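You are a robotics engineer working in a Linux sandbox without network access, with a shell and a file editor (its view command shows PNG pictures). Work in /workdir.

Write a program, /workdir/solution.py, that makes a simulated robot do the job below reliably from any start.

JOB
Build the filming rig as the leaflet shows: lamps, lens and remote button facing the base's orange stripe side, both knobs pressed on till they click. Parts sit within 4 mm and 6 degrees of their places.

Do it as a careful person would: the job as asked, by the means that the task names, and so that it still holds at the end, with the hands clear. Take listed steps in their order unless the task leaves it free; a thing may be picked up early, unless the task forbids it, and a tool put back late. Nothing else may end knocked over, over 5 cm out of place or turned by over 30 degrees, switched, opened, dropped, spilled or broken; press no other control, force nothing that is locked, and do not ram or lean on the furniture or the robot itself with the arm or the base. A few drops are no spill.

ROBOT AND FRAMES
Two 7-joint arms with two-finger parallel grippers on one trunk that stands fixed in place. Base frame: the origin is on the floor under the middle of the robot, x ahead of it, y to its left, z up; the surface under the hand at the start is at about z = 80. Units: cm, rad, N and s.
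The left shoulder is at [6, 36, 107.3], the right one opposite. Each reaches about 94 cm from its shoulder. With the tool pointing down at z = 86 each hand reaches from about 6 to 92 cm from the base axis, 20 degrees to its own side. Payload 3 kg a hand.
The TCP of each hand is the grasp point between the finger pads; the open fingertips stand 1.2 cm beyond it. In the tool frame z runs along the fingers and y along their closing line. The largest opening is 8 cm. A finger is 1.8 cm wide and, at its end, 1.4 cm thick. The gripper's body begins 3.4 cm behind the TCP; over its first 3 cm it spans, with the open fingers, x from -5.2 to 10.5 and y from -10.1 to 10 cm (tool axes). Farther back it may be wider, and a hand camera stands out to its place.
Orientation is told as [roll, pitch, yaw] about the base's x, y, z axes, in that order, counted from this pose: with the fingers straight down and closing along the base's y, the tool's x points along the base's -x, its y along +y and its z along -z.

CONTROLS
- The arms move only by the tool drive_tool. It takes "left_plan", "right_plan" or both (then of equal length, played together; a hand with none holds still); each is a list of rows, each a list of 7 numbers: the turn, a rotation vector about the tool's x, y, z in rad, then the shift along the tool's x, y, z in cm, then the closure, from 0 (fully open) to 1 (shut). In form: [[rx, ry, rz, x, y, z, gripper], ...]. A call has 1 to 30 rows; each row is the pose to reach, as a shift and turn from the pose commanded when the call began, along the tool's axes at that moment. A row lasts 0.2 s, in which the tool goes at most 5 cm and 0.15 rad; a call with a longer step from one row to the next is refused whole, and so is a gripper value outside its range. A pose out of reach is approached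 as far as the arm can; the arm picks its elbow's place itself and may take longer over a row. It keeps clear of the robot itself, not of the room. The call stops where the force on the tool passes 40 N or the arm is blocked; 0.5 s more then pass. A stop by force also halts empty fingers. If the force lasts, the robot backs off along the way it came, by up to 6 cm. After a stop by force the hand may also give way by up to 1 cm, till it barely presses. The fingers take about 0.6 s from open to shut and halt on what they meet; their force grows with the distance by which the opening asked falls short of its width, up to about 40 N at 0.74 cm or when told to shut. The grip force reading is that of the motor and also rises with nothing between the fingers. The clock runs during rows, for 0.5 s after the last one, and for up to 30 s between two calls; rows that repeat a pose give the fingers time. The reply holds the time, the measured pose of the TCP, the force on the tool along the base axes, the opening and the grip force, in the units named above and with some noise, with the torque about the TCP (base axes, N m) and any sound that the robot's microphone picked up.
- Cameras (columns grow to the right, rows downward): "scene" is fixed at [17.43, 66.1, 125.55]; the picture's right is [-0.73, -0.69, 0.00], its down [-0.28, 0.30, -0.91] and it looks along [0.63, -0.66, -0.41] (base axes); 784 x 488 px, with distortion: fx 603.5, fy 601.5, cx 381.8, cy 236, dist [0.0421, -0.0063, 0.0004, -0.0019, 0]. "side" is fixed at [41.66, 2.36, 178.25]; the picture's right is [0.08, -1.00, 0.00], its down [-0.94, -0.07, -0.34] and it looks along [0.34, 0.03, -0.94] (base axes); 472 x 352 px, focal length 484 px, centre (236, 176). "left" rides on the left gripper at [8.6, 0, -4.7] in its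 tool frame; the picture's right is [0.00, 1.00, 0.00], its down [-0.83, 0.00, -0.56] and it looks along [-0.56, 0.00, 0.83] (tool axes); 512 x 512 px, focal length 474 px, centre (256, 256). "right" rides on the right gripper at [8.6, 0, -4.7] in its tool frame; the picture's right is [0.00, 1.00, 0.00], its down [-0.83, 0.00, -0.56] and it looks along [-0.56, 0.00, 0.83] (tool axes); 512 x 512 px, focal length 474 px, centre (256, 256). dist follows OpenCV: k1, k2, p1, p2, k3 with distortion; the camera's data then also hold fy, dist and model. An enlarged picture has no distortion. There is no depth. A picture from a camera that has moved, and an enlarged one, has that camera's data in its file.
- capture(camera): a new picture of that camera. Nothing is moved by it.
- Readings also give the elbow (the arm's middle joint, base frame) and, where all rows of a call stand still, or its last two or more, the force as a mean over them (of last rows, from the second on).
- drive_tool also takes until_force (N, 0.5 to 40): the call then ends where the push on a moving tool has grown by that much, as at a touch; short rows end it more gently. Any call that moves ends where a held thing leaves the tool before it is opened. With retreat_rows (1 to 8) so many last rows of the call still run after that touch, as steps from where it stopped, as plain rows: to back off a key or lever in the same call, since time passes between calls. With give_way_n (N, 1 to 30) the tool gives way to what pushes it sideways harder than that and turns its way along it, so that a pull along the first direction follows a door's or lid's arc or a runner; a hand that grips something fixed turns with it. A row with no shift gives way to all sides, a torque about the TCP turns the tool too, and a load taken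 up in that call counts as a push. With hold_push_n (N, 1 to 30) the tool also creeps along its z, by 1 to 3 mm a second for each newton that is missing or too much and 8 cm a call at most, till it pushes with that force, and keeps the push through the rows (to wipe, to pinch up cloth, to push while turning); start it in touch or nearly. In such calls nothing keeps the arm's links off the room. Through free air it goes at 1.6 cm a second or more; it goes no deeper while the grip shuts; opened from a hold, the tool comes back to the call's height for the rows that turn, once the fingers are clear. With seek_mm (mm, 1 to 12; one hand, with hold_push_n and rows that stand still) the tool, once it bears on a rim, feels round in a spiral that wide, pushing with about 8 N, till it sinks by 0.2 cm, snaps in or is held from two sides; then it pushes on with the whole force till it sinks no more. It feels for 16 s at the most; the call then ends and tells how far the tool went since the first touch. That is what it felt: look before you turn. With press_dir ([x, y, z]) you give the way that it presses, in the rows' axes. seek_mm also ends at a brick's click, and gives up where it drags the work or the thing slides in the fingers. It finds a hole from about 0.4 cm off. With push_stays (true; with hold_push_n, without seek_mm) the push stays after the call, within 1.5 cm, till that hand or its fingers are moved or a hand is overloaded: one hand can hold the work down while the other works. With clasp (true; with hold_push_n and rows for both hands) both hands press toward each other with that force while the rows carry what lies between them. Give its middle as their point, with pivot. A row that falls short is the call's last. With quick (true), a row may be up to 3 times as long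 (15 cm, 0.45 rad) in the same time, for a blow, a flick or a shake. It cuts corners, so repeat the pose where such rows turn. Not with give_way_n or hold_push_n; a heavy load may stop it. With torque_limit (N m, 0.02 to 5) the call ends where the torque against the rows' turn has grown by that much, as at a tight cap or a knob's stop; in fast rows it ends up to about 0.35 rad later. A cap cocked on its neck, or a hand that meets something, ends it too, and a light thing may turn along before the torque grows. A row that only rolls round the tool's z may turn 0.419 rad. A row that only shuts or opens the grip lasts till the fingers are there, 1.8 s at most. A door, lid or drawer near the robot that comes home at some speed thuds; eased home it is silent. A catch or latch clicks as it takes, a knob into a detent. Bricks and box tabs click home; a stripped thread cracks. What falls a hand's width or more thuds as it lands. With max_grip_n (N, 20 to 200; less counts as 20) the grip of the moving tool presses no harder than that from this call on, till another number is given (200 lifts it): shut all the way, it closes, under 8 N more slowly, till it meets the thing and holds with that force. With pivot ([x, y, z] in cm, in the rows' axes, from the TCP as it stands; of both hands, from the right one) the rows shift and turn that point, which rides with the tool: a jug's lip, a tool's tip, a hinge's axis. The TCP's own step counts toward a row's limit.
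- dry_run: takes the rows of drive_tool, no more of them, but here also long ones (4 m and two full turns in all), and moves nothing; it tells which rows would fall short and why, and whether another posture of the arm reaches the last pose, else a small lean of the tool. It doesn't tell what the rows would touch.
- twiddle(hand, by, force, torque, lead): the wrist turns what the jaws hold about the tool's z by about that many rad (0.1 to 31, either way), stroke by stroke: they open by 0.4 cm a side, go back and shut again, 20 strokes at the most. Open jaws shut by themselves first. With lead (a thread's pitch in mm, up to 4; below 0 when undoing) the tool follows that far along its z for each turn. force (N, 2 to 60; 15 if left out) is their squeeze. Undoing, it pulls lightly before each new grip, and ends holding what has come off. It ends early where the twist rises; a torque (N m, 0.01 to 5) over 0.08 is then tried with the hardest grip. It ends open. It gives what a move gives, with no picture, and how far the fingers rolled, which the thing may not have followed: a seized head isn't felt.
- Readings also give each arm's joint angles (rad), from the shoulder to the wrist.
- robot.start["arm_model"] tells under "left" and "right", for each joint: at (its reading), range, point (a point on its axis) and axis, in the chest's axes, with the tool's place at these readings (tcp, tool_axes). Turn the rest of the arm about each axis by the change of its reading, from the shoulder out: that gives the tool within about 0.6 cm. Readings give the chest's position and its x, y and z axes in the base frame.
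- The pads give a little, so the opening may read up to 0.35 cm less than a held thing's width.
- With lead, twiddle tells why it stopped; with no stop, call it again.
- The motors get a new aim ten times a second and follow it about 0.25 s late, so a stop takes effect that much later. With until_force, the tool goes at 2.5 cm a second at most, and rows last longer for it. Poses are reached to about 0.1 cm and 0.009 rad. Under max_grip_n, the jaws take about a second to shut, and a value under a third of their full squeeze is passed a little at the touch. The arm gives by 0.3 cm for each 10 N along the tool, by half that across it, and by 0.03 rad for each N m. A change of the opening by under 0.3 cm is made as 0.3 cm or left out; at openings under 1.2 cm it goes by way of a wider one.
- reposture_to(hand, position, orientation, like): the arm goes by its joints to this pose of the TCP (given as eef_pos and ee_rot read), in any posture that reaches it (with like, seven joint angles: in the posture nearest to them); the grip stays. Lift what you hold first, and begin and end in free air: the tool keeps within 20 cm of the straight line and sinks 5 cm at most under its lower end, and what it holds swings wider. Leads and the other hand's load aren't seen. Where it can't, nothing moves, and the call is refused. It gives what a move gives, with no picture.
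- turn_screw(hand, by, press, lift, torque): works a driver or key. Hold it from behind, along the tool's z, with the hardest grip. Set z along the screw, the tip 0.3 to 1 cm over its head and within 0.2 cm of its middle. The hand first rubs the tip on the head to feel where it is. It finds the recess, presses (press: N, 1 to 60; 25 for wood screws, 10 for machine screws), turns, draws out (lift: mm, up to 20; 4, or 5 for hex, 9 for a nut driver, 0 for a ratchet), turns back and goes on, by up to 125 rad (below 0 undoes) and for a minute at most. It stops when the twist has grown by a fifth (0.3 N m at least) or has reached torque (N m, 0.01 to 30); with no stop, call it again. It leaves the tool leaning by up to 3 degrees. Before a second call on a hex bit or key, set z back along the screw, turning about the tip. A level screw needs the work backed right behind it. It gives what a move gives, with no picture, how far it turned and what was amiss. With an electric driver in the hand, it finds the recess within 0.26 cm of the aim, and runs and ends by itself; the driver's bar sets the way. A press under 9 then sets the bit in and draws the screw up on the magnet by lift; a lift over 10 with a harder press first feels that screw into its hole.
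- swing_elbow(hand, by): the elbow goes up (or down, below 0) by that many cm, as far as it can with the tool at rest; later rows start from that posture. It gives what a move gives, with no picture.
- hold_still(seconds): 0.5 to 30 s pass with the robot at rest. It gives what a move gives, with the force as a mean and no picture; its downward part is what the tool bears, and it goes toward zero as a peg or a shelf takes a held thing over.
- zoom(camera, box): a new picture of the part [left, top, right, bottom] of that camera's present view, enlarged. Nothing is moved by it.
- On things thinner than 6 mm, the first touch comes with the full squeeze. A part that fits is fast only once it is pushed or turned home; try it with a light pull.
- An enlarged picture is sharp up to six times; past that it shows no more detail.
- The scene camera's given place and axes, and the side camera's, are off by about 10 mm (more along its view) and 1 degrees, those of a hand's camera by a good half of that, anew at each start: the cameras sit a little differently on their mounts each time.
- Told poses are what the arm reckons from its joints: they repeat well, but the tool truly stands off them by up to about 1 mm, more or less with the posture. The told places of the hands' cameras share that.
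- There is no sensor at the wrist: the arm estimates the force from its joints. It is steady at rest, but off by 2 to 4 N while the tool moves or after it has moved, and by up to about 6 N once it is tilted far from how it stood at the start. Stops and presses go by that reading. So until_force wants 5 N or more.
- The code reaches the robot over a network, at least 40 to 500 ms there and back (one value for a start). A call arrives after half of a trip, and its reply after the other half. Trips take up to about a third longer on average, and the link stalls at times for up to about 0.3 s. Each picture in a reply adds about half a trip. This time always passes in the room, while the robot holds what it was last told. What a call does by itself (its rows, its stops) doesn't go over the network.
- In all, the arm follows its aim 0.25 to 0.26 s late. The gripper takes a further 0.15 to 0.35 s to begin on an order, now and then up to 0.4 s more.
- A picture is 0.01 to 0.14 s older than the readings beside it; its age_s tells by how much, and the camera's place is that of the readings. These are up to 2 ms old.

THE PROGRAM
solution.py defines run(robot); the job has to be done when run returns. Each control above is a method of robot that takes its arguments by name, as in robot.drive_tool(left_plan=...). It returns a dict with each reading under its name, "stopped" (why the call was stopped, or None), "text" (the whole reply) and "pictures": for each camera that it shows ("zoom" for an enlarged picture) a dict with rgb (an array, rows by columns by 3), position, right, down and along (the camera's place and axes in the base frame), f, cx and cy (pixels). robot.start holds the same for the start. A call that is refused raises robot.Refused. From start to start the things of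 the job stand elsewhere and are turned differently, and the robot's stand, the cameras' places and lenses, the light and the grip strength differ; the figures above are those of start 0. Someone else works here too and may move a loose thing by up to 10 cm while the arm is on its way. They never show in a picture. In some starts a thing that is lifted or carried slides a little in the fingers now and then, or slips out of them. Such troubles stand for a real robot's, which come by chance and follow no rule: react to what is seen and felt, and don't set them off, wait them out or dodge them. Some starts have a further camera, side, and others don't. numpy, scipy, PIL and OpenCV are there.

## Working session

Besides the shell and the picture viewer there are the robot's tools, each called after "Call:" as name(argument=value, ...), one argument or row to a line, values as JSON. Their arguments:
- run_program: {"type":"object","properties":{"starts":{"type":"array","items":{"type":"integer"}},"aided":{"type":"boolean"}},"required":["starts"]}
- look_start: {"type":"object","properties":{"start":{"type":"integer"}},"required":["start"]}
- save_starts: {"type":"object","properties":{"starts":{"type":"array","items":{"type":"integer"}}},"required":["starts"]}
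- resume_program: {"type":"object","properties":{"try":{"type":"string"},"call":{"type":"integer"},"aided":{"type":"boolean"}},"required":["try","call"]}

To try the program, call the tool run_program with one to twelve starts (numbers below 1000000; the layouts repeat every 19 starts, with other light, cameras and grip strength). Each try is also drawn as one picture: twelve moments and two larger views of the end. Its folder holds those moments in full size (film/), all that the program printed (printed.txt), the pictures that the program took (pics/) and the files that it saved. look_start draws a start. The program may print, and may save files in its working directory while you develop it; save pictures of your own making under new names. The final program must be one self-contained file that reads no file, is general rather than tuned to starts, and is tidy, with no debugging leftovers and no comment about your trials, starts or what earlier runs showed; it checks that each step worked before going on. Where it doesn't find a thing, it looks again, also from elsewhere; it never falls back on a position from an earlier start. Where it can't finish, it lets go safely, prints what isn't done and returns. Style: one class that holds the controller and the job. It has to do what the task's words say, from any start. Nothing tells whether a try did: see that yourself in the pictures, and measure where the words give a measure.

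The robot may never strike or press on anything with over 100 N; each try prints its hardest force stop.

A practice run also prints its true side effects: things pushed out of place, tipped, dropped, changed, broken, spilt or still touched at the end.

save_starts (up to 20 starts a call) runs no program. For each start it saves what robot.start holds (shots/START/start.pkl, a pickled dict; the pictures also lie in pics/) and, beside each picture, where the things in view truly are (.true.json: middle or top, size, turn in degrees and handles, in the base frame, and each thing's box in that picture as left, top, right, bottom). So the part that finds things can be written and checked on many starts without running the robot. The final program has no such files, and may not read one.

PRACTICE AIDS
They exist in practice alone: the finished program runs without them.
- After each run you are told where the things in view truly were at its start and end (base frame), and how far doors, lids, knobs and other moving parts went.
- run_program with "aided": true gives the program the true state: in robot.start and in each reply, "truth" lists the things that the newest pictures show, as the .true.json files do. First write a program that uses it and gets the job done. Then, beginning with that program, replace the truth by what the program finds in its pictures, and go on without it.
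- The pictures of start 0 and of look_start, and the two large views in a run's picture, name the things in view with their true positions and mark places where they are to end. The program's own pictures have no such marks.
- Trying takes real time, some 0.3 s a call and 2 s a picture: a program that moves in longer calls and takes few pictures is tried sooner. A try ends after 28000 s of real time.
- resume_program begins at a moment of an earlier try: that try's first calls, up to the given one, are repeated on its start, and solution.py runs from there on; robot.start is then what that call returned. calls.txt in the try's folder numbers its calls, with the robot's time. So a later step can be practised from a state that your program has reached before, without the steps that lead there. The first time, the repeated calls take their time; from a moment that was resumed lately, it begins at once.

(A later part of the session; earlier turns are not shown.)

```bash
cd /workdir; cat src/c_vision.py
```

```text
# ---------------------------------------------------------------- vision

RANDOM = np.random.default_rng(0)
OUTLOOKS = unit(RANDOM.standard_normal((300, 3)))
RESTS = turn(np.pi / 2 * np.array([0 * X, X, -X, Y, -Y, 2 * X]))
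UPRIGHT, FLAT, ASKEW = RESTS[:1], RESTS[[0, 0, *range(6)]], frame(Rotation.random(500, 0).as_matrix())
ANY_LIE = [(0, FLAT), (1.8, FLAT), (0, ASKEW), (1.5, ASKEW)]
DRIFT = doubt(0.04, 0.002)


def edge_maps(gx, gy, grain):
    """A gradient with its strength, and the distance (in quarter pixels) to its ridges in each of eight directions."""
    size = np.hypot(gx, gy)
    dx, dy = (np.take_along_axis(g, size.argmax(2)[..., None], 2)[..., 0] for g in (gx, gy))
    ridges = cv2.Canny(*(np.int16(100 * g) for g in (dx, dy)), 300 * grain + 70, 450 * grain + 100, L2gradient=True)
    heading = np.arctan2(dx, -dy) * 8 / np.pi
    distance = [cv2.distanceTransform(np.uint8((ridges == 0) | (np.abs((heading - k + 4) % 8 - 4) > 1.1)),
                                      cv2.DIST_L2, 3) for k in range(8)]
    return dict(gx=gx, gy=gy, grain=grain, strength=size.max(2), distance=np.uint8(np.clip(distance, 0, 63) * 4))


def picture_from(data):
    """Prepares a picture: its edges, without fine ruled lines and soft shading, and its likeness to each colour."""
    soft = cv2.GaussianBlur(data['rgb'].astype(np.float32), (0, 0), 0.8)
    unruled = np.sqrt(np.minimum(cv2.morphologyEx(soft, cv2.MORPH_CLOSE, np.ones((5, 5))), 1.13 * soft) + 20)
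    slope = np.array([cv2.Sobel(unruled, cv2.CV_32F, *order, scale=2.75) for order in ((1, 0), (0, 1))])
    shading = np.array([cv2.GaussianBlur(g, (0, 0), 4) for g in slope])
    gx, gy = slope * np.clip(1 - (slope * shading).sum(0) / ((slope ** 2).sum(0) + 1e-6), 0, 1)
    red, green, blue = np.log(soft + 8).transpose(2, 0, 1)
    hue = np.array([red - green, blue - green, np.log(soft.max(2) / 100 + 0.08)])
    leeway = np.float32([0.05, 0.07, 0.2])[:, None, None]
    colours = [255 / (1 + (((hue - np.clip(hue, bounds[::2], bounds[1::2])) / leeway) ** 2).sum(0))
               for bounds in np.float32(COLOUR_RANGES)[..., None, None]]
    framed = np.pad(np.ones(np.subtract(red.shape, 8), bool), 4)
    return Record(**edge_maps(gx, gy, float(np.median(np.hypot(gx, gy).max(2)))), colours=np.uint8(colours),
                  brightness=np.uint8(soft.max(2)), framed=framed, free=framed, fingers=[], f=data['f'],
                  lens=np.array([[data['f'], 0, data['cx'] - 0.5], [0, data['f'], data['cy'] - 0.5], Z]))


def project(picture, points):
    """Pixels and depths of points in the robot's frame."""
    rays = apply(inverse(picture.camera), points) @ picture.lens.T
    depth = np.maximum(rays[:, 2], 0.1)
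    return rays[:, :2] / depth[:, None], depth


def cell(picture, column, row):
    """The index of a pixel in the flattened picture; what lies outside lands on the border, out of the frame."""
    height, width = picture.free.shape
    return np.int32(np.clip(row + 0.5, 0, height - 1)) * width + np.int32(np.clip(column + 0.5, 0, width - 1))


def shown(picture, points, others=()):
    """Which points does the picture show, given the other things that may stand in between?"""
    clear = picture.framed.take(cell(picture, *project(picture, points)[0].T))
    eye, target = picture.camera[:3, 3], points.mean(0) if len(points) else 0 * X
    for other in (*picture.fingers, *others):
        local = inverse(other.pose)
        aside = norm(np.cross(apply(other.pose, other.form.middle) - eye, unit(target - eye)))
        if clear.any() and aside < norm(other.form.half) + norm(points - target).max():
            clear[clear] = ~hidden(apply(local, points[clear]), apply(local, eye), other.form.solids).any(1)
    return clear


def steps_across(picture, points, tangents, reach):
    """Looks across edge samples, within reach, for the strongest steps in brightness or colour.

    Gives how each sample's offset grows as it is moved, the pixels to a cm, and the steps' offsets and strengths.
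    """
    pixels, depth = project(picture, points)
    along = unit(project(picture, points + 0.01 * tangents)[0] - pixels)
    normal, scale = along[:, ::-1] * [1, -1], picture.f / depth
    span = int(np.clip(reach * np.median(scale), 3, 40)) + 1
    grid = pixels[:, None] + np.arange(-span, span + 1)[:, None] * normal[:, None]
    grids = [np.float32(grid + k * along[:, None]) for k in (-1.5, 0, 1.5)]
    gx, gy = (sum(cv2.remap(g, at, None, cv2.INTER_LINEAR) for at in grids) / 3 for g in (picture.gx, picture.gy))
    nx, ny = normal.T[:, :, None, None]
    step, aslant = norm(gx * nx + gy * ny), norm(gx * ny - gy * nx)
    before, middle, after = step[:, :-2], step[:, 1:-1], step[:, 2:]
    peak = np.maximum(middle - 2 * aslant[:, 1:-1] - 1.5 * picture.grain, 0) * (middle > before) * (middle >= after)
    offset = np.arange(1 - span, span) + 0.5 * (before - after) / np.minimum(before - 2 * middle + after, -1e-6)
    best = np.argsort(-peak, 1)[:, :5]
    peak, offset = np.take_along_axis(peak, best, 1), np.take_along_axis(offset, best, 1)
    push = np.c_[normal, dot(normal, picture.lens[:2, 2] - pixels) / picture.f] @ picture.camera[:3, :3].T
    return push, scale, np.where(peak > 0, offset, 0) / scale[:, None], peak / (peak + 2)


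def fit(picture, form, pose, belief, others=(), reaches=(0.15, 0.08, 0.05)):
    """Draws a pose onto the picture's edges, held by the belief's pose and covariance. None if too little shows.

    A seventh unknown lets the form swell a little, so that its apparent size isn't trusted beyond its known size.
    """
    stiffness = np.diag(np.r_[np.zeros(6), (norm(form.half) / 0.02) ** 2])
    stiffness[:6, :6] = inverse(belief.cov)
    for reach in reaches:
        rows = edges_seen(form, apply(inverse(pose), picture.camera[:3, 3]))
        whole, rows = rows[:, 6].sum(), rows[shown(picture, apply(pose, rows[:, :3]), others)]
        if len(rows) < 10:
            return None
        arm, tangents, outward = np.array([rows[:, :3], rows[:, 3:6], rows[:, :3] - form.middle]) @ pose[:3, :3].T
        push, scale, offsets, strengths = steps_across(picture, arm + pose[:3, 3], tangents, 1.5 * reach)
        slopes = np.c_[push, np.cross(arm, push), dot(outward, push)]
        strain, change = np.r_[difference(pose, belief.pose), 0], np.zeros(7)
        for tightness in (1, 0.85, 0.7, 0.6, 0.5):
            width = np.maximum(reach * tightness, 1.4 / scale)[:, None]
            votes = strengths / (1 + (2 * (offsets - (slopes @ change)[:, None]) / width) ** 2) ** 2
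            best = np.arange(len(rows)), votes.argmax(1)
            weights = votes[best] * rows[:, 6] / (0.03 ** 2 + (0.7 / scale) ** 2)
            information = slopes.T @ (slopes * weights[:, None]) + stiffness
            change = np.linalg.solve(information, slopes.T @ (weights * offsets[best]) - stiffness @ strain)
        pose = nudge(pose, change)
    misses = (offsets - (slopes @ change)[:, None]) / np.maximum(0.06, 1.3 / scale)[:, None]
    edge = np.average((np.minimum(2 * strengths, 1) / (1 + misses ** 4)).max(1), weights=rows[:, 6])
    quality, strain = edge * colour_match(picture, form, pose, others), difference(pose, belief.pose)
    surprise, seen = strain @ stiffness[:6, :6] @ strain, rows[:, 6].sum()
    return Record(form=form, pose=pose, cov=inverse(information)[:6, :6], share=seen / whole, quality=quality,
                  surprise=surprise, evidence=seen * (quality - 0.3) - 0.3 * surprise)


def colour_match(picture, form, pose, others):
    """How well the faces in view have their colours, from 0.1 to 1; small marks weigh more than their area.

    Glare is excused in part, and so is a paler sheen on a thing that shows its main colour elsewhere.
    """
    skin = skin_seen(form, apply(inverse(pose), picture.camera[:3, 3]))
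    skin = skin[shown(picture, apply(pose, skin[:, :3]), others)]
    colours, cells = np.int32(skin[:, 3]), cell(picture, *project(picture, apply(pose, skin[:, :3]))[0].T)
    weights = skin[:, 4] / (np.bincount(colours, skin[:, 4])[colours] + 3) ** 0.3
    match = picture.colours.take(colours * picture.free.size + cells) / 255
    brightness = picture.brightness.take(cells)
    sheen = min(1.5 * (match @ weights) / (weights.sum() + 0.4), 0.55) * (colours == form.colour) * (form.colour < PALE)
    excuse = np.where(brightness > 215, 0.7, sheen * (brightness > 125))
    return 0.1 + 0.9 * (np.maximum(match, excuse) @ weights + 0.2) / (weights.sum() + 0.4)


def aspects(form):
    """For each outlook: 40 edge points, the same a little along their edges, and 20 skin points; and their colours."""
    def thinned(rows, count):
        total = np.cumsum(rows[:, -1]) / rows[:, -1].sum()
        return rows[np.searchsorted(total, (np.arange(count) + 0.5) / count)]

    if form.aspects is None:
        eyes = form.middle + 30 * OUTLOOKS
        edges = np.array([thinned(edges_seen(form, eye), 40) for eye in eyes])
        skin = np.array([thinned(skin_seen(form, eye), 20) for eye in eyes])
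        points = np.concatenate([edges[..., :3], edges[..., :3] + 0.05 * edges[..., 3:6], skin[..., :3]], 1)
        form.aspects = np.float32(np.insert(points, 3, 1, 2).transpose(0, 2, 1).copy()), np.int32(skin[..., 3])
    return form.aspects


def likeness(picture, form, poses, slack):
    """A quick score, from 0 to 1, of how well each pose matches the picture to within slack (cm)."""
    if len(poses) > 1000:
        return np.concatenate([likeness(picture, form, half, slack) for half in np.array_split(poses, 2)])
    points, colours = aspects(form)
    relative = inverse(picture.camera) @ poses
    outlook = (np.float32(inverse(relative)[:, :3, 3] - form.middle) @ np.float32(OUTLOOKS.T)).argmax(1)
    column, row, depth = (np.float32(picture.lens @ relative[:, :3]) @ points[outlook]).transpose(1, 0, 2)
    depth = np.maximum(depth, 1)
    column, row = column / depth, row / depth
    cells = cell(picture, column, row)
    free = picture.free.take(cells)
    heading = np.int32(np.arctan2(row[:, 40:80] - row[:, :40], column[:, 40:80] - column[:, :40]) * 8 / np.pi + 8.5) & 7
    leeway = 4 + 4 * slack * picture.f / depth[:, :40]
    miss = picture.distance.take(heading * picture.free.size + cells[:, :40]) / leeway
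    colour = picture.colours.take(colours[outlook] * picture.free.size + cells[:, 80:]) / np.float32(255)
    return (np.where(free[:, :40], 1 / (1 + miss * miss), 0.35).mean(1)
            * (0.2 + 0.8 * np.where(free[:, 80:], colour, 0.5).mean(1)))


def distinct(form, poses, scores, count, gap):
    """The best poses, none within gap of a better one."""
    marks, scores, chosen = apply(poses, form.middle + np.diag(form.half)), np.array(scores), []
    while len(chosen) < count and scores.max() > 0:
        chosen.append(scores.argmax())
        scores[norm(marks - marks[chosen[-1]]).max(1) < gap] = 0
    return poses[chosen]


def home_in(pictures, form, poses, step, count):
    """Climbs from the likeliest poses by random nudges of covariance step. Returns the distinct tops, best first."""
    poses = distinct(form, poses, sum(likeness(p, form, poses, 0.25) for p in pictures), count, 0.4)
    for size, slack in ((1, 0.2), (0.7, 0.14), (0.45, 0.1), (0.25, 0.05)):
        changes = size * RANDOM.standard_normal((len(poses), 70, 6)) @ np.linalg.cholesky(step).T
        changes[:, 0] = 0
        trials = nudge(poses[:, None], changes)
        scores = sum(likeness(p, form, trials.reshape(-1, 4, 4), slack) for p in pictures).reshape(len(poses), -1)
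        poses = trials[np.arange(len(poses)), scores.argmax(1)]
    return distinct(form, poses, scores.max(1), count, 0.15)


def observe(picture, form, belief, others=()):
    """The best fit of a form near where it is believed to be, or None if too little of that place shows."""
    first = fit(picture, form, belief.pose, belief, others, (0.3, 0.15, 0.08, 0.05))
    if first is None:
        return None
    poses = nudge(belief.pose, 1.3 * RANDOM.standard_normal((1500, 6)) @ np.linalg.cholesky(belief.cov).T)
    fits = [fit(picture, form, pose, belief, others) for pose in home_in([picture], form, poses, belief.cov / 6, 8)[:3]]
    return max([first] + [found for found in fits if found and found.surprise < 20], key=lambda found: found.evidence)


def better(best, found):
    """The found fit where it is clearly better than the best so far, else that one."""
    if not found or found.share < 0.15 or found.evidence < best.evidence:
        return best
    margin = 0.14 - 0.4 * np.clip(found.share - best.share, 0, 0.3)
    return found if found.quality > max(best.quality + margin, 0.5) else best


def inside(thing, points):
    return within(thing.form.solids, apply(inverse(thing.pose), points))


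def resting(form, picture, pixels, floor, rests):
    """Poses of the form in one of the rests on the floor (z), randomly turned, with its middle on these pixels."""
    count = len(pixels)
    rays = np.c_[pixels, np.ones(count)] @ (picture.camera[:3, :3] @ inverse(picture.lens)).T
    rest = rests[RANDOM.integers(len(rests), size=count)]
    drop = floor + np.abs(rest[:, 2, :3]) @ form.half - picture.camera[2, 3]
    middles = picture.camera[:3, 3] + rays * (drop / np.minimum(rays[:, 2], -0.2))[:, None]
    return shift(middles) @ turn(np.outer(RANDOM.uniform(0, 2 * np.pi, count), Z)) @ rest @ shift(-form.middle)


def silhouette(picture, pose, solids):
    """Which pixels do these boxes cover?"""
    mask = np.zeros(picture.free.shape, np.uint8)
    for solid in solids:
        pixels, depth = project(picture, apply(pose, solid[:3] + solid[3:] * CORNERS))
        if depth.min() > 1:
            cv2.fillConvexPoly(mask, cv2.convexHull(np.int32(pixels + 0.5)), 1)
    return mask > 0


def unexplained(picture, others):
    """The picture with its colours faded where it shows a part that is already known."""
    known = np.zeros_like(picture.free)
    for other in others:
        if other.form.half.max() < 8:
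            known |= silhouette(picture, other.pose, other.form.solids)
    return Record(**{**vars(picture), 'colours': np.where(known, picture.colours // 3, picture.colours)})


def backdrop(picture, parts):
    """Where a picture was taken from, and how strong its edges are apart from these parts."""
    covered = np.any([silhouette(picture, part.pose, part.form.solids + np.r_[0 * X, [0.3] * 3]) for part in parts], 0)
    strength = cv2.dilate(np.maximum(picture.strength - 2 * picture.grain, 0) * ~covered, np.ones((5, 5)))
    return Record(strength=strength, camera=picture.camera, lens=picture.lens, hand=picture.hand, tool=picture.tool,
                  opening=picture.opening)


def changes(picture, old, floor):
    """The picture with those edges faded that an older backdrop, taken from the same place, has too."""
    now, then = (p.lens @ (inverse(p.camera) @ shift(floor * Z))[:3, [0, 1, 3]] for p in (picture, old))
    before = cv2.warpPerspective(old.strength, now @ inverse(then), old.strength.shape[::-1])
    fresh = np.clip(1 - 1.3 * before / (picture.strength + 1e-6), 0, 1)[..., None]
    return Record(**{**vars(picture), **edge_maps(picture.gx * fresh, picture.gy * fresh, picture.grain)})


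def leads(picture, form, floor, rests, allowed):
    """The few spots where a picture is most like the form, among those with its colour and near a bold edge."""
    reach = int(2.5 * np.median(form.half) * picture.f / (picture.camera[2, 3] - floor)) + 10
    likely = cv2.dilate(np.uint8(cv2.blur(picture.colours[form.colour], (5, 5)) > 127), np.ones((9, 9)))
    bold = cv2.dilate(np.uint8(picture.strength > 9), np.ones((reach, reach)))
    pixels = np.argwhere(likely * bold * picture.free)[:, ::-1]
    pixels = pixels[RANDOM.integers(max(len(pixels), 1), size=min(16000, 8 * len(pixels)))]
    poses = resting(form, picture, pixels, floor, rests)
    middles = poses[:, :3] @ np.r_[form.middle, 1]
    poses, middles = poses[allowed(middles)], middles[allowed(middles)]
    scores, seeds = likeness(picture, form, poses, 0.3), []
    while len(seeds) < 16 and scores.max(initial=0) > 0.2:
        seeds.append(scores.argmax())
        scores *= np.where(norm(middles - middles[seeds[-1]]) < 2, 0.85, 1)
        scores[seeds] = 0
    if not seeds:
        return []
    poses = home_in([picture], form, poses[seeds], stride(form), 16)
    return [Record(middle=apply(pose, form.middle), score=score, picture=picture)
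            for pose, score in zip(poses, likeness(picture, form, poses, 0.1))]


def stride(form):
    return doubt((0.3, 0.3, 0.2), (0.05, 0.05, 0.35 / norm(form.half[:2])), -form.middle)


def confirm(pictures, form, pose, others):
    """Refines a guess through all pictures, and sums up how well those that ought to show it bear it out."""
    place = Record(form=form, pose=pose, cov=doubt(0.25, 0.06, -form.middle), evidence=0, quality=0)
    shares = 0.2
    for picture in pictures:
        found = fit(picture, form, place.pose, place, others, (0.25, 0.12, 0.06))
        if found and found.share > 0.2:
            place.evidence += found.evidence
            place.quality += (found.quality - place.quality) * found.share / (shares + found.share)
            shares += found.share
            if found.quality > 0.35:
                place.pose, place.cov = found.pose, found.cov + DRIFT
    return place


def turned(form, angle):
    """Turns either way about each axis of the form's main solid; half turns may leave it looking much the same."""
    axes = np.r_[np.eye(3), -np.eye(3)][:3 if angle == np.pi else 6]
    return shift(form.solids[0, :3]) @ turn(angle * axes) @ shift(-form.solids[0, :3])


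def best_of(pictures, form, poses, others, angle):
    """The best of these poses, or of the turns of that one by this angle."""
    def best(guesses):
        return max((confirm(pictures, form, pose, others) for pose in guesses), key=lambda place: place.evidence)

    pose = best(poses).pose
    return best([pose, *pose @ turned(form, angle)])


def search(pictures, form, floor, others, rests, allowed=lambda middles: middles[:, 0] > 0):
    """Places where the pictures may show the form, best first, leaving aside the other things."""
    pictures = [unexplained(picture, others) for picture in pictures]
    spots = sorted((spot for p in pictures for spot in leads(p, form, floor, rests, allowed)), key=lambda s: -s.score)
    tried, places = [], []
    for spot in spots:
        if len(places) < 6 and spot.score > 0.65 * spots[0].score and all(norm(spot.middle - t) > 1.2 for t in tried):
            pixel, depth = project(spot.picture, spot.middle[None])
            pixels = pixel + RANDOM.standard_normal((4000, 2)) * max(0.6, form.half.max() / 8) * spot.picture.f / depth
            views = [p for p in pictures if p.free.take(cell(p, *project(p, spot.middle[None])[0].T))]
            poses = resting(form, spot.picture, pixels, floor, rests)
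            poses = home_in(views or [spot.picture], form, poses, stride(form), 16)
            places.append(best_of(pictures, form, poses[:2], others, np.pi))
            tried += [spot.middle, apply(places[-1].pose, form.middle)]
    places.sort(key=lambda place: -place.evidence)
    if places and rests is not UPRIGHT:
        places[0] = best_of(pictures, form, [places[0].pose], others, 0.17)
    return places
```

```bash
cd /workdir; cat src/d_plan.py; cat src/a_geometry.py
```

```text
# ---------------------------------------------------------------- the parts' handling and the leaflet's steps

def handling(turns, *grips, racked=False, either_end=False, squeeze=None):
    """turns: in how many yaws the part is the same. A grip is (closing axis, width, offsets across, heights)."""
    return Record(turns=turns, grips=grips, racked=racked, either_end=either_end, squeeze=squeeze)


ROUND = 12
FILTER = handling(2, (X, 0.3, (0, 0.8, -0.8), (7.9, 7.5)), (Y, 2.4, (0, 0.3, -0.3, 1.13, -1.13), (7.2, 7.5, 6.8)),
                  racked=True)
PARTS = {
    'battery': handling(2, (Y, 3.8, (0.35, -0.35, 0.7, -0.7), (4.3, 4.6)), (X, 1.6, (0,), (4.2,))),
    'knob': handling(ROUND, (Y, 1.8, (0, 0.62, -0.62), (1.45, 1.7, 0.9))),
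    'windshield': handling(ROUND, (Y, 3.4, (0,), (3.3,)), squeeze=0.52),
    'blue filter': FILTER,
    'orange filter': FILTER,
    'lamp': handling(1, (Y, 5.6, (0,), (5,)), (X, 2.6, (0, 1.2, -1.2), (5, 5.8))),
    'cradle': handling(2, (Y, 6.2, (0,), (3, 3.4, 3.8)), (X, 3.6, (0, 1.5, -1.5), (3, 3.4, 3.8))),
    'camera': handling(1, (Y, 5.38, (0, 0.3, -0.3), (3.4,)), (X, 2.78, (-1.55,), (3.7,))),
    'long post': handling(4, (Y, 1.58, (0, 0.7, -0.7), (9.3,)), racked=True, either_end=True),
    'short post': handling(4, (Y, 1.58, (0, 0.7, -0.7), (5.9, 6.6)), racked=True, either_end=True),
    'remote': handling(1, (Y, 3, (0, 0.88, -0.88), (4.2,)), racked=True),
    'microphone': handling(ROUND, (Y, 1.8, (0, 0.62, -0.62), (5.9,)), racked=True),
}


def joint(name, kind, parent, seat, depth, rise=0, aside=0, clicks=False):
    """A part's seat is its origin in its parent's frame, and depth is how far it slides in.

    Where it has to pass down beside the parent, it does so from rise over its seat, and so far aside along x.
    """
    return Record(name=name, kind=kind, parent=parent, seat=shift(seat), depth=depth, rise=rise or depth + 1,
                  aside=aside, clicks=clicks)


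STEPS = [
    joint('microphone', 'microphone', 'base', (-2.6, 5.6, 1.6), 2),
    joint('remote', 'remote', 'base', (-2.6, -5.6, 1.6), 1.6),
    joint('windshield', 'windshield', 'microphone', (0, 0, 4.5), 2.8),
    joint('right post', 'long post', 'base', (1.8, -11, 1.6), 2.4),
    joint('short post', 'short post', 'base', (1.8, 0, 1.6), 2.4),
    joint('left post', 'long post', 'base', (1.8, 11, 1.6), 2.4),
    joint('cradle', 'cradle', 'short post', (0, 0, 5.2), 1.8),
    joint('camera', 'camera', 'cradle', (0, 0, 2.27), 1.23),
    joint('right lamp', 'lamp', 'right post', (0, 0, 8.8), 2.2),
    joint('left lamp', 'lamp', 'left post', (0, 0, 8.8), 2.2),
    joint('right battery', 'battery', 'right lamp', (2.165, 0, 0.4), 2.4, rise=6.5, aside=0.5),
    joint('left battery', 'battery', 'left lamp', (2.165, 0, 0.4), 2.4, rise=6.5, aside=0.5),
    joint('orange filter', 'orange filter', 'left lamp', (-1.53, 0, 0.38), 5.8),
    joint('blue filter', 'blue filter', 'right lamp', (-1.53, 0, 0.38), 5.8),
    joint('right knob', 'knob', 'right lamp', (0.1, 0, 6.2), 0.8, clicks=True),
    joint('left knob', 'knob', 'left lamp', (0.1, 0, 6.2), 0.8, clicks=True),
]


# ---------------------------------------------------------------- reach and clearance

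DOWN = frame(np.diag([-1, 1, -1]))
UPPER_ARM, FOREARM = 32.65, 39.25
SLACK = np.repeat([0.06, 0.005], 3)
LEANS = np.radians([0, 7, 15, 24, 34, 45, 56, 66, 78, 90, 112, 124, 135, 146, 180])
LEANS = np.r_[LEANS, -LEANS[1:-1]]


def surroundings(mat):
    """The table under the mat, the leaflet that leans behind it, and the wall."""
    return [Record(form=boxes(spans), pose=mat @ pose) for pose, spans in (
        (np.eye(4), (80, 120, (-9, -0.5))), (shift(16.2 * X) @ turn(0.4 * Y), ((0, 9), 28, (0, 32))),
        (shift(26.2 * X), ((0, 9), 120, (0, 90))))]


def clearance(poses, form, things, enough=2.5):
    """For each pose of a form, its least gap to the things, up to enough; not above 0 where they collide."""
    def near(offsets, spans):
        return np.nonzero((np.abs(offsets) - spans).max(-1) < enough)

    gaps, rotations, mine = np.full(len(poses), enough), poses[:, :3, :3], form.solids
    centres, spans = apply(poses, mine[:, :3]), mine[:, 3:] @ np.abs(rotations).transpose(0, 2, 1)
    for thing in things:
        theirs, their_axes = thing.form.solids, thing.pose[:3, :3]
        which, box = near(centres - apply(thing.pose, thing.form.middle), spans + np.abs(their_axes) @ thing.form.half)
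        offsets = apply(inverse(thing.pose), centres[which, box])[:, None] - theirs[:, :3]
        own = rotations[which].transpose(0, 2, 1) @ their_axes
        pair, other = near(offsets, mine[box, None, 3:] @ np.abs(own) + theirs[:, 3:])
        own = own[pair]
        axes = np.concatenate([own, 0 * own + np.eye(3), *(unit(np.cross(own, axis) + 1e-6) for axis in (X, Y, Z))], 1)
        apart = (np.abs(axes @ offsets[pair, other, :, None]) - np.abs(axes) @ theirs[other, 3:, None]
                 - np.abs(axes @ own.transpose(0, 2, 1)) @ mine[box[pair], 3:, None])
        np.minimum.at(gaps, which[pair], apart.max((1, 2), initial=-9))
    return gaps


def to_wrist(hand, tools):
    """The way from the shoulder to the wrist joint, which stands 20.7 behind the TCP and 8.8 off the tool's axis."""
    approach = tools[..., :3, 2]
    way = tools[..., :3, 3] - 20.7 * approach - hand.shoulder
    return way - 8.8 * unit(way - dot(way, approach)[..., None] * approach)


def spare_reach(hand, tools):
    """How much farther the arm could stretch at these poses of the tool."""
    return UPPER_ARM + FOREARM - norm(to_wrist(hand, tools))


def elbow_room(hand, tools):
    """How near the elbow may come to the trunk's axis; it swings to the side that the tool points away from."""
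    way, pull = to_wrist(hand, tools), 0.2 * Z - tools[..., :3, 2]
    cos = np.clip((dot(way, way) + UPPER_ARM ** 2 - FOREARM ** 2) / (2 * UPPER_ARM * norm(way)), -1, 1)[..., None]
    upper_arm = cos * unit(way) + np.sqrt(1 - cos ** 2) * unit(np.cross(way, np.cross(pull, way)))
    return norm((hand.shoulder + UPPER_ARM * upper_arm)[..., :2])


def within_reach(hand, tools, spare=0.8):
    """The poses, drawn toward the shoulder as far as is needed."""
    for _ in range(3):
        inward = unit((hand.shoulder - tools[..., :3, 3]) * [1, 1, 0])
        tools = shift(inward * np.maximum(spare - spare_reach(hand, tools), 0)[..., None]) @ tools
    return tools


def bearing(hand, tools):
    """The tool's lean from straight down (a rotation vector), its yaw, and how far that is from mid wrist range."""
    approach, outward = tools[..., :3, 2], tools[..., :3, 3] - 20.7 * tools[..., :3, 2] - hand.shoulder
    lean = tipping(-Z, approach)
    upright = turn(-lean) @ tools
    middle = np.arctan2(outward[..., 1], outward[..., 0]) - hand.side * np.pi / 4
    wound = (np.arctan2(-upright[..., 1, 0], -upright[..., 0, 0]) - middle + np.pi) % (2 * np.pi) - np.pi
    return lean, middle + wound, wound


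def path(hand, stops, pace=4.6, spin=0.125):
    """Poses from the first stop through the others, pace and spin apart at most, keeping the wrist in its range."""
    lean, yaw, _ = bearing(hand, np.array(stops))
    knots = np.c_[np.array(stops)[:, :3, 3], lean, yaw]
    legs = np.diff(knots, axis=0)
    turns = np.hypot(norm(legs[:, 3:6]), legs[:, 6]) + norm(legs[:, 3:6]) * np.minimum(np.abs(legs[:, 6]), 0.3)
    counts = np.ceil(np.maximum(norm(legs[:, :3]) / pace, turns / spin) + 1e-6).astype(int)
    rows = np.concatenate([np.linspace(a, b, n + 1)[1:] for a, b, n in zip(knots, knots[1:], counts)])
    return shift(rows[:, :3]) @ turn(rows[:, 3:6]) @ turn(np.outer(rows[:, 6], Z)) @ DOWN


def raised(pose, height):
    return shift(np.multiply.outer(height, Z)) @ pose


def levelled(part, spot):
    """The pose of a part that has come to rest over this spot, on the face that is lowest now."""
    upward = np.abs(part.pose[2, :3]).argmax()
    pose = turn(tipping(part.pose[:3, upward] * np.sign(part.pose[2, upward]), Z)) @ part.pose
    return shift(spot + part.form.half[upward] * Z - apply(pose, part.form.middle)) @ pose


def symmetries(kind):
    yaws = turn(np.outer(np.arange(PARTS[kind].turns) * 2 * np.pi / PARTS[kind].turns, Z))
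    middle = SHAPES[kind].middle
    over = shift(middle) @ turn(np.pi * X) @ shift(-middle)
    return np.r_[yaws, over @ yaws] if PARTS[kind].either_end else yaws


def nearest_alike(kind, pose, wanted):
    """The same part in the same place, its frame turned as near to wanted as its symmetry allows."""
    if PARTS[kind].turns == ROUND:
        across = inverse(pose) @ wanted
        return pose @ turn(Z * np.arctan2(across[1, 0] - across[0, 1], across[0, 0] + across[1, 1]))
    alike = pose @ symmetries(kind)
    return alike[norm(difference(alike, wanted)[:, 3:]).argmin()]


def way_to_hold(kind, axis, width, poses, costs):
    """Keeps those poses of the tool, in the part's frame, at which the pads bear on the part and nothing else does."""
    part = Record(form=SHAPES[kind], pose=np.eye(4))
    pads = apply(poses, np.array([[x, 0, z] for x in (-0.5, 0, 0.5) for z in (-0.3, 0.2, 0.7, 1.1)]))
    bearing_on = (inside(part, pads + (width / 2 - 0.1) * axis) & inside(part, pads - (width / 2 - 0.1) * axis)).sum(1)
    fits = (clearance(poses, hand_form(width + 0.4, width + 1), [part]) > 0.1) & (bearing_on > 1)
    return Record(width=width, poses=poses[fits], costs=(costs + 2 / (bearing_on + 0.1))[fits])


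def grasps(kind):
    """The usual ways to hold a part: for each grip its width, and the tool's poses on the part with their costs."""
    for rank, (axis, width, offsets, heights) in enumerate(PARTS[kind].grips):
        poses, costs = [], []
        for offset, height, lean, closing in itertools.product(offsets, heights, LEANS, (axis, -axis)):
            level = height if abs(lean) < 1.6 else 2 * SHAPES[kind].middle[2] - height
            poses.append(shift(offset * np.cross(axis, Z) + level * Z) @ turn(lean * axis)
                         @ frame(np.c_[np.cross(Z, closing), closing, -Z]))
            costs.append(0.4 * rank + 0.6 * abs(offset) + 0.6 * abs(height - heights[0]))
        yield way_to_hold(kind, axis, width, np.array(poses), costs)


def odd_grasps(kind):
    """Ways to hold a part anywhere and from any side, for when it lies where the usual ones fail."""
    form, turns = SHAPES[kind], PARTS[kind].turns
    ends = [turn(roll * Z) @ shift(-back * Z) for roll in (0, np.pi) for back in (0, 0.6 if turns == ROUND else 0.9)]
    for (middle, half), k in itertools.product(form.solids[:2].reshape(-1, 2, 3), range(turns > 2, 3)):
        across, axis, approach = np.roll(np.eye(3), 1 - k, 0)
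        reach = np.maximum(half - 0.4, 0) * (1 - axis) * (Z if turns == ROUND else 1)
        points = middle + list(itertools.product(*(np.linspace(-r, r, 1 + 2 * int(r / 2 + 0.9)) for r in reach)))
        spins = turn(np.outer(np.arange(24) * np.pi / 12, axis)) @ frame(np.c_[across, axis, approach])
        poses = (shift(points)[:, None, None] @ spins[:, None] @ ends).reshape(-1, 4, 4)
        if half.min() > 0.1 and half[k] < 3.3:
            yield way_to_hold(kind, axis, 2 * half[k], poses, 2 + 0.3 * norm(poses[:, :3, 3] - form.middle))


def efforts(hands, places, way, wanted, obstacles, rise, lean_cost):
    """The cost, by hand, place and grasp, of holding a part there and of lifting it by rise; infinite if it can't.

    wanted tells, by hand and grasp, which are worth the reckoning.
    """
    chosen = wanted.any(0)
    tools = (places[:, None] @ way.poses[chosen]).reshape(-1, 4, 4)
    costs = np.zeros((len(hands), len(tools)))
    for cost, hand, worth in zip(costs, hands, np.tile(wanted[:, chosen], len(places))):
        spare = np.minimum(spare_reach(hand, tools), spare_reach(hand, raised(tools, rise)))
        lean, _, wound = bearing(hand, tools)
        to_other_hand = norm(tools[:, :2, 3] - hand.home[:2, 3] * [1, -1])
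        cost += lean_cost * dot(lean, lean) + (wound / 2.3) ** 8 + 0.1 * np.abs(wound - hand.side * np.pi / 4)
        cost += 0.7 * np.exp(np.minimum(1 - spare, 5)) + 2 * sum(close(tools, pose, 1.5) for pose in hand.failures)
        cost += 0.5 * np.maximum(13 - elbow_room(hand, tools), 0) + 0.4 * np.maximum(28 - to_other_hand, 0)
        cost[(spare < 0.4) | (norm(lean) > 1.65) | (np.abs(wound) > 2.7) | ~worth] = np.inf
    gaps, form = np.where(np.isfinite(costs).any(0), 1.5, -1), hand_form(way.width, way.width + 1.2)
    for swept in (tools, tools @ shift(-2 * Z), tools @ shift(-4.5 * Z), raised(tools, rise)):
        able = gaps > -0.15
        gaps[able] = np.minimum(gaps[able], clearance(swept[able], form, obstacles, 1.5))
    totals = np.full((len(hands), len(places), len(chosen)), np.inf)
    costs += np.where(gaps > -0.15, 0.2 / np.maximum(gaps, 0.1) + 50 * np.maximum(0.11 - gaps, 0), np.inf)
    totals[..., chosen] = costs.reshape(len(hands), len(places), -1)
    return totals


"""Builds the filming rig with two arms, guided by the hand cameras.

Every part is known by its shape. Its pose is found by fitting that shape's edges and colours to pictures. A search
over grasps then picks a hand and a grip that reach both the part and its seat without touching anything else.
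Units are cm, rad and N. A part's frame has its origin under its middle, z up, and its front toward -x.
"""
import itertools
import re
from types import SimpleNamespace as Record

import cv2
import numpy as np
from numpy.linalg import inv as inverse
from scipy.optimize import least_squares
from scipy.spatial.transform import Rotation

X, Y, Z = np.eye(3)
CORNERS = np.array(list(itertools.product((-1, 1), repeat=3)))


# ---------------------------------------------------------------- geometry

def frame(rotation=np.eye(3), position=(0, 0, 0)):
    """A 4 x 4 pose, or a stack of them."""
    out = np.zeros(np.broadcast_shapes(np.shape(rotation)[:-2], np.shape(position)[:-1]) + (4, 4))
    out[..., :3, :3], out[..., :3, 3], out[..., 3, 3] = rotation, position, 1
    return out


def shift(vector):
    return frame(position=vector)


def turn(vector):
    vector = np.asarray(vector, float)
    return frame(Rotation.from_rotvec(vector.reshape(-1, 3)).as_matrix().reshape(vector.shape + (3,)))


def apply(pose, points):
    return points @ np.swapaxes(pose[..., :3, :3], -1, -2) + (pose[..., None, :3, 3] if pose.ndim > 2 else pose[:3, 3])


def nudge(pose, change):
    """Shifts a pose by change[:3] and turns it about its origin by change[3:], both along the outer axes."""
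    return frame(turn(change[..., 3:6])[..., :3, :3] @ pose[..., :3, :3], pose[..., :3, 3] + change[..., :3])


def difference(pose, start):
    """The nudge that takes start to pose."""
    rotation = Rotation.from_matrix(pose[..., :3, :3] @ np.swapaxes(start[..., :3, :3], -1, -2))
    return np.concatenate([pose[..., :3, 3] - start[..., :3, 3], rotation.as_rotvec()], -1)


def close(pose, other, limit):
    """Are two poses within so many cm of each other, with a turn counted at an arm of 5 cm?"""
    return norm(norm((pose - other) * [3.5, 3.5, 3.5, 1])) < limit


def tipping(start, end):
    """The rotation vector that takes one direction to another the shortest way."""
    return unit(np.cross(start, end)) * np.arccos(np.clip(dot(start, end), -1, 1))[..., None]


def doubt(position, rotation, lever=(0, 0, 0)):
    """The covariance of a nudge, from its deviations; lever leads from the centre of turning to the origin."""
    root = np.diag(np.r_[np.broadcast_to(position, 3), np.broadcast_to(rotation, 3)]).astype(float)
    root[:3, 3:] = np.cross(root[3:, 3:], lever).T
    return root @ root.T


def norm(v):
    return np.linalg.norm(v, axis=-1)


def unit(v):
    return v / (norm(v)[..., None] + 1e-12)


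def dot(a, b):
    return (a * b).sum(-1)


def between(a, b, step):
    """The middles of equal stretches from a to b, each about step long."""
    count = max(1, round(np.linalg.norm(np.subtract(b, a)) / step))
    return a + np.multiply.outer((np.arange(count) + 0.5) / count, np.subtract(b, a))
```

```bash
cd /workdir; cat src/b_shapes.py; cat build.sh; ls; ls runs/031_start216; ls runs/031_start216/pics | tail -60
```

```text
# ---------------------------------------------------------------- shapes
# A piece lists edge samples (point, tangent, the two faces' normals, bevel radius), flank samples of round pieces
# (point on the axis, axis, radius, outward slope, side), skin samples (point, normal, colour) and a solid box.

RED, TEAL, YELLOW, BLUE, ORANGE, GOLD, PALE, SILVER, DARK, SLATE, CREAM, SHADE, LIGHT = range(13)
COLOUR_RANGES = np.array([  # from and to, of log(red / green), log(blue / green) and log(brightness / 100)
    [0.4, 1.3, -0.3, 0.3, -1, 1], [-1, -0.2, -0.25, 0.2, -1.2, 1], [0.03, 0.33, -1.6, -0.55, -0.6, 1],
    [-1, -0.25, 0.3, 0.9, -1, 1], [0.37, 0.9, -1.3, -0.35, -1, 1], [0, 0.33, -1, -0.35, -1.2, 1],
    [-0.14, 0.19, -0.3, 0.23, -0.25, 1], [-0.12, 0.17, -0.15, 0.2, -0.7, 1], [-0.17, 0.2, -0.15, 0.3, -3, -0.25],
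    [-0.17, 0.11, 0, 0.3, -3, 0.35], [-0.05, 0.22, -0.75, -0.22, -0.5, 1], [-9, 9, -9, 9, -3, -0.2],
    [-9, 9, -9, 9, 0.05, 2]])


def extent(*spans):
    """Middle and half size of a box; each span is (from, to) or a half size about zero."""
    low, high = np.array([(-s, s) if np.isscalar(s) else sorted(s) for s in spans], float).T
    return (low + high) / 2, (high - low) / 2


def line(a, b, normal, other=None, bevel=0.0, step=0.3):
    rest = np.r_[unit(np.subtract(b, a)), normal, normal if other is None else other, bevel]
    return [np.r_[p, rest] for p in between(a, b, max(step, norm(np.subtract(b, a)) / 30))]


def block(x, y, z, colour, bevel=0.04):
    middle, half = extent(x, y, z)
    inner, edges, skin = half - bevel, [], []
    for k, sign in itertools.product(range(3), (-1, 1)):
        along, a, b = np.roll(np.eye(3), -k, 0) * [[1], [sign], [1]]
        for side in (-b, b):
            centre = middle + (a + side) * inner
            edges += line(centre - along * inner, centre + along * inner, a, side, bevel)
        for p, q in itertools.product(*(between(-d * inner, d * inner, max(0.5, d @ half / 5)) for d in (along, b))):
            skin.append(np.r_[middle + a * half + p + q, a, colour])
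    return Record(edges=edges, flanks=[], skin=skin, solids=[np.r_[middle, half]])


def outline(x, y, z, normal):
    """The rim of a square hole or the border of a flat mark; the span along normal is a single level."""
    middle, half = extent(x, y, z)
    a, b = np.diag(half)[half > 0]
    corners = middle + np.array([a + b, a - b, -a - b, b - a, a + b])
    edges = sum((line(p, q, normal) for p, q in zip(corners, corners[1:])), [])
    return Record(edges=edges, flanks=[], skin=[], solids=[])


def lathe(profile, colour, at=(0, 0, 0), axis=Z, smooth=False):
    """A solid of revolution; the (radius, height) profile runs from its foot to its top."""
    profile = np.array([(0, profile[0][1]), *profile, (0, profile[-1][1])], float)
    normals = unit(np.diff(profile, axis=0))[:, ::-1] * [1, -1]
    count = int(np.clip(24 * profile[:, 0].max(), 12, 32))
    spokes = turn(np.outer(np.arange(count) * 2 * np.pi / count, axis))[:, :3, :3] @ Y
    edges, flanks, skin = [], [], []
    for (r, h), a, b in zip(profile[1:], normals, normals[1:]):
        edges += [np.r_[at + r * s + h * axis, np.cross(axis, s), a[0] * s + a[1] * axis, b[0] * s + b[1] * axis,
                        -1e-6 * smooth] for s in spokes]
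    for a, b, n in zip(profile, profile[1:], normals):
        skin += [np.r_[at + r * s + h * axis, n[0] * s + n[1] * axis, colour]
                 for r, h in between(a, b, 0.6) for s in spokes[::2] if norm(b - a) > 0.25]
        if n[0] > 0.3:
            flanks += [np.r_[at + h * axis, axis, r, n, side] for r, h in between(a, b, 0.3) for side in (-1, 1)]
    low, high = profile[[0, -1], 1]
    half = np.where(axis, (high - low) / 2, profile[:, 0].max())
    return Record(edges=edges, flanks=flanks, skin=skin, solids=[np.r_[at + axis * (low + high) / 2, half]])


def disc(radius, colour, at, axis):
    """A round mark: a button, or the mouth of a round hole."""
    return lathe([(radius, -0.02), (radius, 0.01)], colour, at, axis, smooth=True)


def spot(colour, at, normal):
    """A point of a face that tells it from the opposite face."""
    return Record(edges=[], flanks=[], skin=[np.r_[at, normal, colour]] * 8, solids=[])


def shape(*pieces):
    """Joins pieces, leaving out the seams between flush blocks; each sample gets the number of its solid."""
    edges, flanks, skin, solids = [], [], [], []
    for piece in pieces:
        solids += piece.solids
        for rows, more in ((edges, piece.edges), (flanks, piece.flanks), (skin, piece.skin)):
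            rows += [np.r_[row, len(solids) - 1] for row in more]
    edges, skin, solids = np.array(edges), np.array(skin), np.array(solids)
    a, b, bevel = edges[:, 6:9], edges[:, 9:12], edges[:, 12:13]
    past_a, past_b, past_both = (within(solids, edges[:, :3] + bevel * (a + b) + 0.05 * way)
                                 for way in (a - b, b - a, a + b))
    seam = (past_a | past_b) & ~past_both & (bevel[:, 0] > 0)
    return bounded(solids, edges=edges[~seam], flanks=np.reshape(flanks, (-1, 11)), skin=skin, aspects=None,
                   colour=np.bincount(np.int32(skin[:, 6])).argmax())


def within(solids, points):
    return (np.abs(points[..., None, :] - solids[:, :3]) < solids[:, 3:]).all(-1).any(-1)


def bounded(solids, **more):
    low, high = (solids[:, :3] - solids[:, 3:]).min(0), (solids[:, :3] + solids[:, 3:]).max(0)
    return Record(solids=solids, middle=(low + high) / 2, half=(high - low) / 2, **more)


def boxes(*spans):
    """A form that is only ever kept clear of."""
    return bounded(np.array([np.concatenate(extent(*span)) for span in spans]))


def level(z):
    return z, z


def fingertips(opening):
    """The fingers' ends, with the edges that the hand's own camera sees, in the tool's frame."""
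    pieces = []
    for side in (-1, 1):
        inside, seam, outside = side * (opening / 2 + np.array([0.25, 0.92, 1.43]))
        pad = block(0.9, (inside, seam), (-0.62, 0.9), DARK)
        shell = block(0.9, (seam, outside), (-0.62, 0.9), SILVER)
        ends = (([0.9, seam, -0.62], [0.9, seam, 0.9]), ([0.7, inside, 1.08], [0.7, seam, 1.08]),
                ([0.9, inside, -0.62], [0.9, seam, -0.62]))
        pad.edges = [row for a, b in ends for row in line(a, b, X, -X, step=0.1)]
        shell.edges = line([0.9, outside, -0.62], [0.9, outside, 0.6], X, -X, step=0.2)
        pieces += [pad, shell]
    return shape(*pieces)


def finger_boxes(narrow, wide):
    """The room that the fingers sweep between two openings, in the tool's frame."""
    return [(x, (side * (narrow / 2 + inner), side * (wide / 2 + outer)), z) for side in (-1, 1)
            for x, inner, outer, z in ((0.9, 0, 1.45, (-0.65, 0.9)), (0.7, 0, 1.45, (0.9, 1.15)),
                                       (1.05, 0.6, 2.6, (-3.4, -0.65)))]


def hand_form(narrow, wide):
    """The fingers, the gripper's body, its socket, the camera with its stalk, and the wrist."""
    return boxes(*finger_boxes(narrow, wide), (2.3, 10.1, (-5, -3.4)), (3.2, 10.1, (-10, -5)),
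                 ((-5.2, 0), 1.8, (-8.4, -3.6)), ((7.3, 11), 1.7, (-8.2, -4.2)), ((9.4, 10.5), 1.7, (-4.2, -3.5)),
                 ((3, 9), 1, (-10, -6)), (5.5, 5.5, (-15, -10)), (7, 7, (-27, -15)))


POST_SOCKETS = [(1.8, y) for y in (11, 0, -11)]
SHAPES = {
    'base': shape(
        block(5, 15, (0, 1.6), SLATE, 0.45), block((-5.02, -4.9), 2, (0.5, 1.17), ORANGE, 0),
        lathe([(1.35, 1.6), (1.35, 3.6)], SLATE, (-2.6, 5.6, 0)), disc(1.05, DARK, (-2.6, 5.6, 3.6), Z),
        block((-3.58, -1.62), (-7.5, -3.7), (1.5, 3.2), SLATE, 0.08),
        outline((-3.28, -1.92), (-7.18, -4.02), level(3.2), Z),
        *[piece for x, y in POST_SOCKETS for piece in (
            block((x - 1.3, x + 1.3), (y - 1.3, y + 1.3), (1.5, 4), SLATE, 0.1),
            outline((x - 0.857, x + 0.857), (y - 0.857, y + 0.857), level(4), Z))]),
    'mat': shape(block((-17, 13), 39.5, (-0.5, 0), PALE)),
    'narrow rack': shape(block(11.5, 2.4, (0, 2), SLATE)),
    'wide rack': shape(block(9.5, 3.4, (0, 2), SLATE)),
    'microphone': shape(
        lathe([(0.9, 0), (0.9, 4.5)], DARK), lathe([(0.9, 4.5), (0.9, 6.9), (0.75, 7.3)], SILVER)),
    'remote': shape(block(0.6, 1.5, (0, 5.2), PALE, 0.2), disc(0.75, RED, (-0.63, 0, 3.8), -X)),
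    'windshield': shape(
        lathe([(1.45, 0), (1.7, 0.4), (1.7, 2.8), (1.45, 3.6), (0.7, 4.1), (0.1, 4.2)], YELLOW, smooth=True),
        disc(1.05, SHADE, (0, 0, 0), -Z)),
    'short post': shape(block(0.79, 0.79, (0, 7), GOLD)),
    'long post': shape(block(0.79, 0.79, (0, 11), SILVER)),
    'cradle': shape(
        block(1.8, 3.1, (1.9, 3.5), DARK, 0.07), outline(1.5, 2.8, level(3.5), Z),
        block(1.29, 1.29, (0, 2), DARK, 0.08), outline(0.85, 0.85, level(0), -Z)),
    'camera': shape(
        block(1.39, 2.69, (0, 4.6), PALE, 0.33), disc(0.4, RED, (0, 1.4, 4.65), Z),
        lathe([(1.18, 1.39), (1.18, 2.18)], DARK, (0, -0.8, 3), -X), block((1.3, 1.41), 2.25, (1.62, 4.22), DARK, 0)),
    'lamp': shape(
        block(1.3, 2.8, (0, 6.2), PALE, 0.1), outline(0.85, 0.85, level(0), -Z),
        block((1.2, 3.35), 2.3, (0, 2.8), PALE), outline((1.3, 3.03), 1.95, level(2.8), Z),
        lathe([(0.3, 6.2), (0.3, 6.85), (0.2, 7)], SILVER, (0.1, 0, 0)),
        block((-2.05, -1.3), 2, (0, 0.37), PALE), block((-1.34, -1.25), 2.1, (0.8, 5.75), CREAM, 0),
        *[block(x, side * np.array(y), (0, 5.8), PALE)
          for side in (-1, 1) for x, y in (((-2.05, -1.3), (2.4, 2.8)), ((-2.05, -1.73), (2, 2.4)))]),
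    'battery': shape(block(0.8, 1.9, (0, 5.2), TEAL, 0.16), block(0.81, 1.91, (4.4, 4.8), PALE, 0)),
    'orange filter': shape(block(0.15, 2.34, (0, 5.6), ORANGE), block(0.15, 1.2, (5.5, 7.8), ORANGE)),
    'blue filter': shape(block(0.15, 2.34, (0, 5.6), BLUE), block(0.15, 1.2, (5.5, 7.8), BLUE)),
    'knob': shape(
        lathe([(0.9, 0), (0.9, 1.4), (0.8, 1.5)], RED), spot(LIGHT, 1.5 * Z, Z), disc(0.37, SHADE, (0, 0, 0), -Z)),
}


def hidden(points, eye, solids):
    """For each point and each box (middle, half size): does the box hide the point from eye?"""
    ray = (eye - points)[:, None] + 1e-9
    middle, width = (solids[:, :3] - points[:, None]) / ray, np.abs(solids[:, 3:] / ray)
    enter, leave = (middle - width).max(2), (middle + width).min(2)
    return (leave - np.maximum(enter, 0) > 0.001) & (enter < 1)


def in_sight(form, eye, rows, weights):
    """The rows (point first, solid's number last) that weigh and that no other solid of the form hides."""
    rows, weights = rows[weights > 0.02], weights[weights > 0.02]
    clear = ~(hidden(rows[:, :3], eye, form.solids) & (rows[:, -1:] != np.arange(len(form.solids)))).any(1)
    return np.c_[rows[clear, :-1], weights[clear]]


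def edges_seen(form, eye):
    """Rows of point, tangent and weight for the outlines and creases that show from eye."""
    e, f = form.edges, form.flanks
    point, a, b, bevel = e[:, :3], e[:, 6:9], e[:, 9:12], e[:, 12]
    fa, fb = dot(eye - point, a) - bevel, dot(eye - point, b) - bevel
    border = fa * fb < 0
    normal = unit(np.where(border[:, None], a * np.abs(fb)[:, None] + b * np.abs(fa)[:, None], a + b))
    crease = (fa > 0) * (bevel >= 0) * np.where(dot(a, b) > 0.99, 1, 0.5) / (1 + (180 * bevel / norm(eye - point)) ** 2)
    axis, (radius, outward, upward, side) = f[:, 3:6], f[:, 6:10].T[..., None]
    height = dot(eye - f[:, :3], axis)[:, None]
    across = eye - f[:, :3] - height * axis
    cos = (radius - upward * height / outward) / (norm(across)[:, None] + 1e-9)
    spoke = cos * unit(across) + side * np.sqrt(np.clip(1 - cos ** 2, 0, 1)) * np.cross(axis, unit(across))
    rows = np.r_[np.c_[point + normal * bevel[:, None], e[:, 3:6], e[:, -1]],
                 np.c_[f[:, :3] + spoke * radius, axis * outward - spoke * upward, f[:, -1]]]
    return in_sight(form, eye, rows, np.r_[np.where(border, 1, crease), np.abs(cos[:, 0]) < 0.95])


def skin_seen(form, eye):
    """Rows of point, colour and weight for the faces that show from eye."""
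    facing = dot(unit(eye - form.skin[:, :3]), form.skin[:, 3:6])
    return in_sight(form, eye, form.skin[:, [0, 1, 2, 6, 7]], facing * (facing > 0.2))


#!/bin/bash
# ./build.sh final | ./build.sh [number or list of steps whose part the harness lets fall] ["('run', call)" to resume from]
cd /workdir
cat src/[a-e]_*.py > solution.py
[ "$1" = final ] || sed "s/DROPSPEC/${1:-0}/; s/RESUMESPEC/${2:-None}/" dev/harness.py >> solution.py
python3 -c "import ast;ast.parse(open('solution.py').read())" && wc -l solution.py
build.sh
dev
mont.py
pics
runs
shots
solution.py
src
src_017
src_018
src_020
src_021
src_023
src_024
src_027
src_029
src_030
start0
v
calls.txt
film
film.png
pics
printed.txt
solution.py
344_zoom.json
344_zoom.png
347_zoom.json
347_zoom.png
349_zoom.json
349_zoom.png
353_zoom.json
353_zoom.png
355_zoom.json
355_zoom.png
358_zoom.json
358_zoom.png
361_zoom.json
361_zoom.png
364_zoom.json
364_zoom.png
366_zoom.json
366_zoom.png
368_zoom.json
368_zoom.png
371_zoom.json
371_zoom.png
375_zoom.json
375_zoom.png
378_zoom.json
378_zoom.png
380_zoom.json
380_zoom.png
383_zoom.json
383_zoom.png
385_zoom.json
385_zoom.png
387_zoom.json
387_zoom.png
389_zoom.json
389_zoom.png
392_zoom.json
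392_zoom.png
394_zoom.json
394_zoom.png
396_zoom.json
396_zoom.png
398_zoom.json
398_zoom.png
401_zoom.json
401_zoom.png
404_zoom.json
404_zoom.png
407_zoom.json
407_zoom.png
409_zoom.json
409_zoom.png
413_zoom.json
413_zoom.png
415_zoom.json
415_zoom.png
418_zoom.json
418_zoom.png
420_zoom.json
420_zoom.png
```

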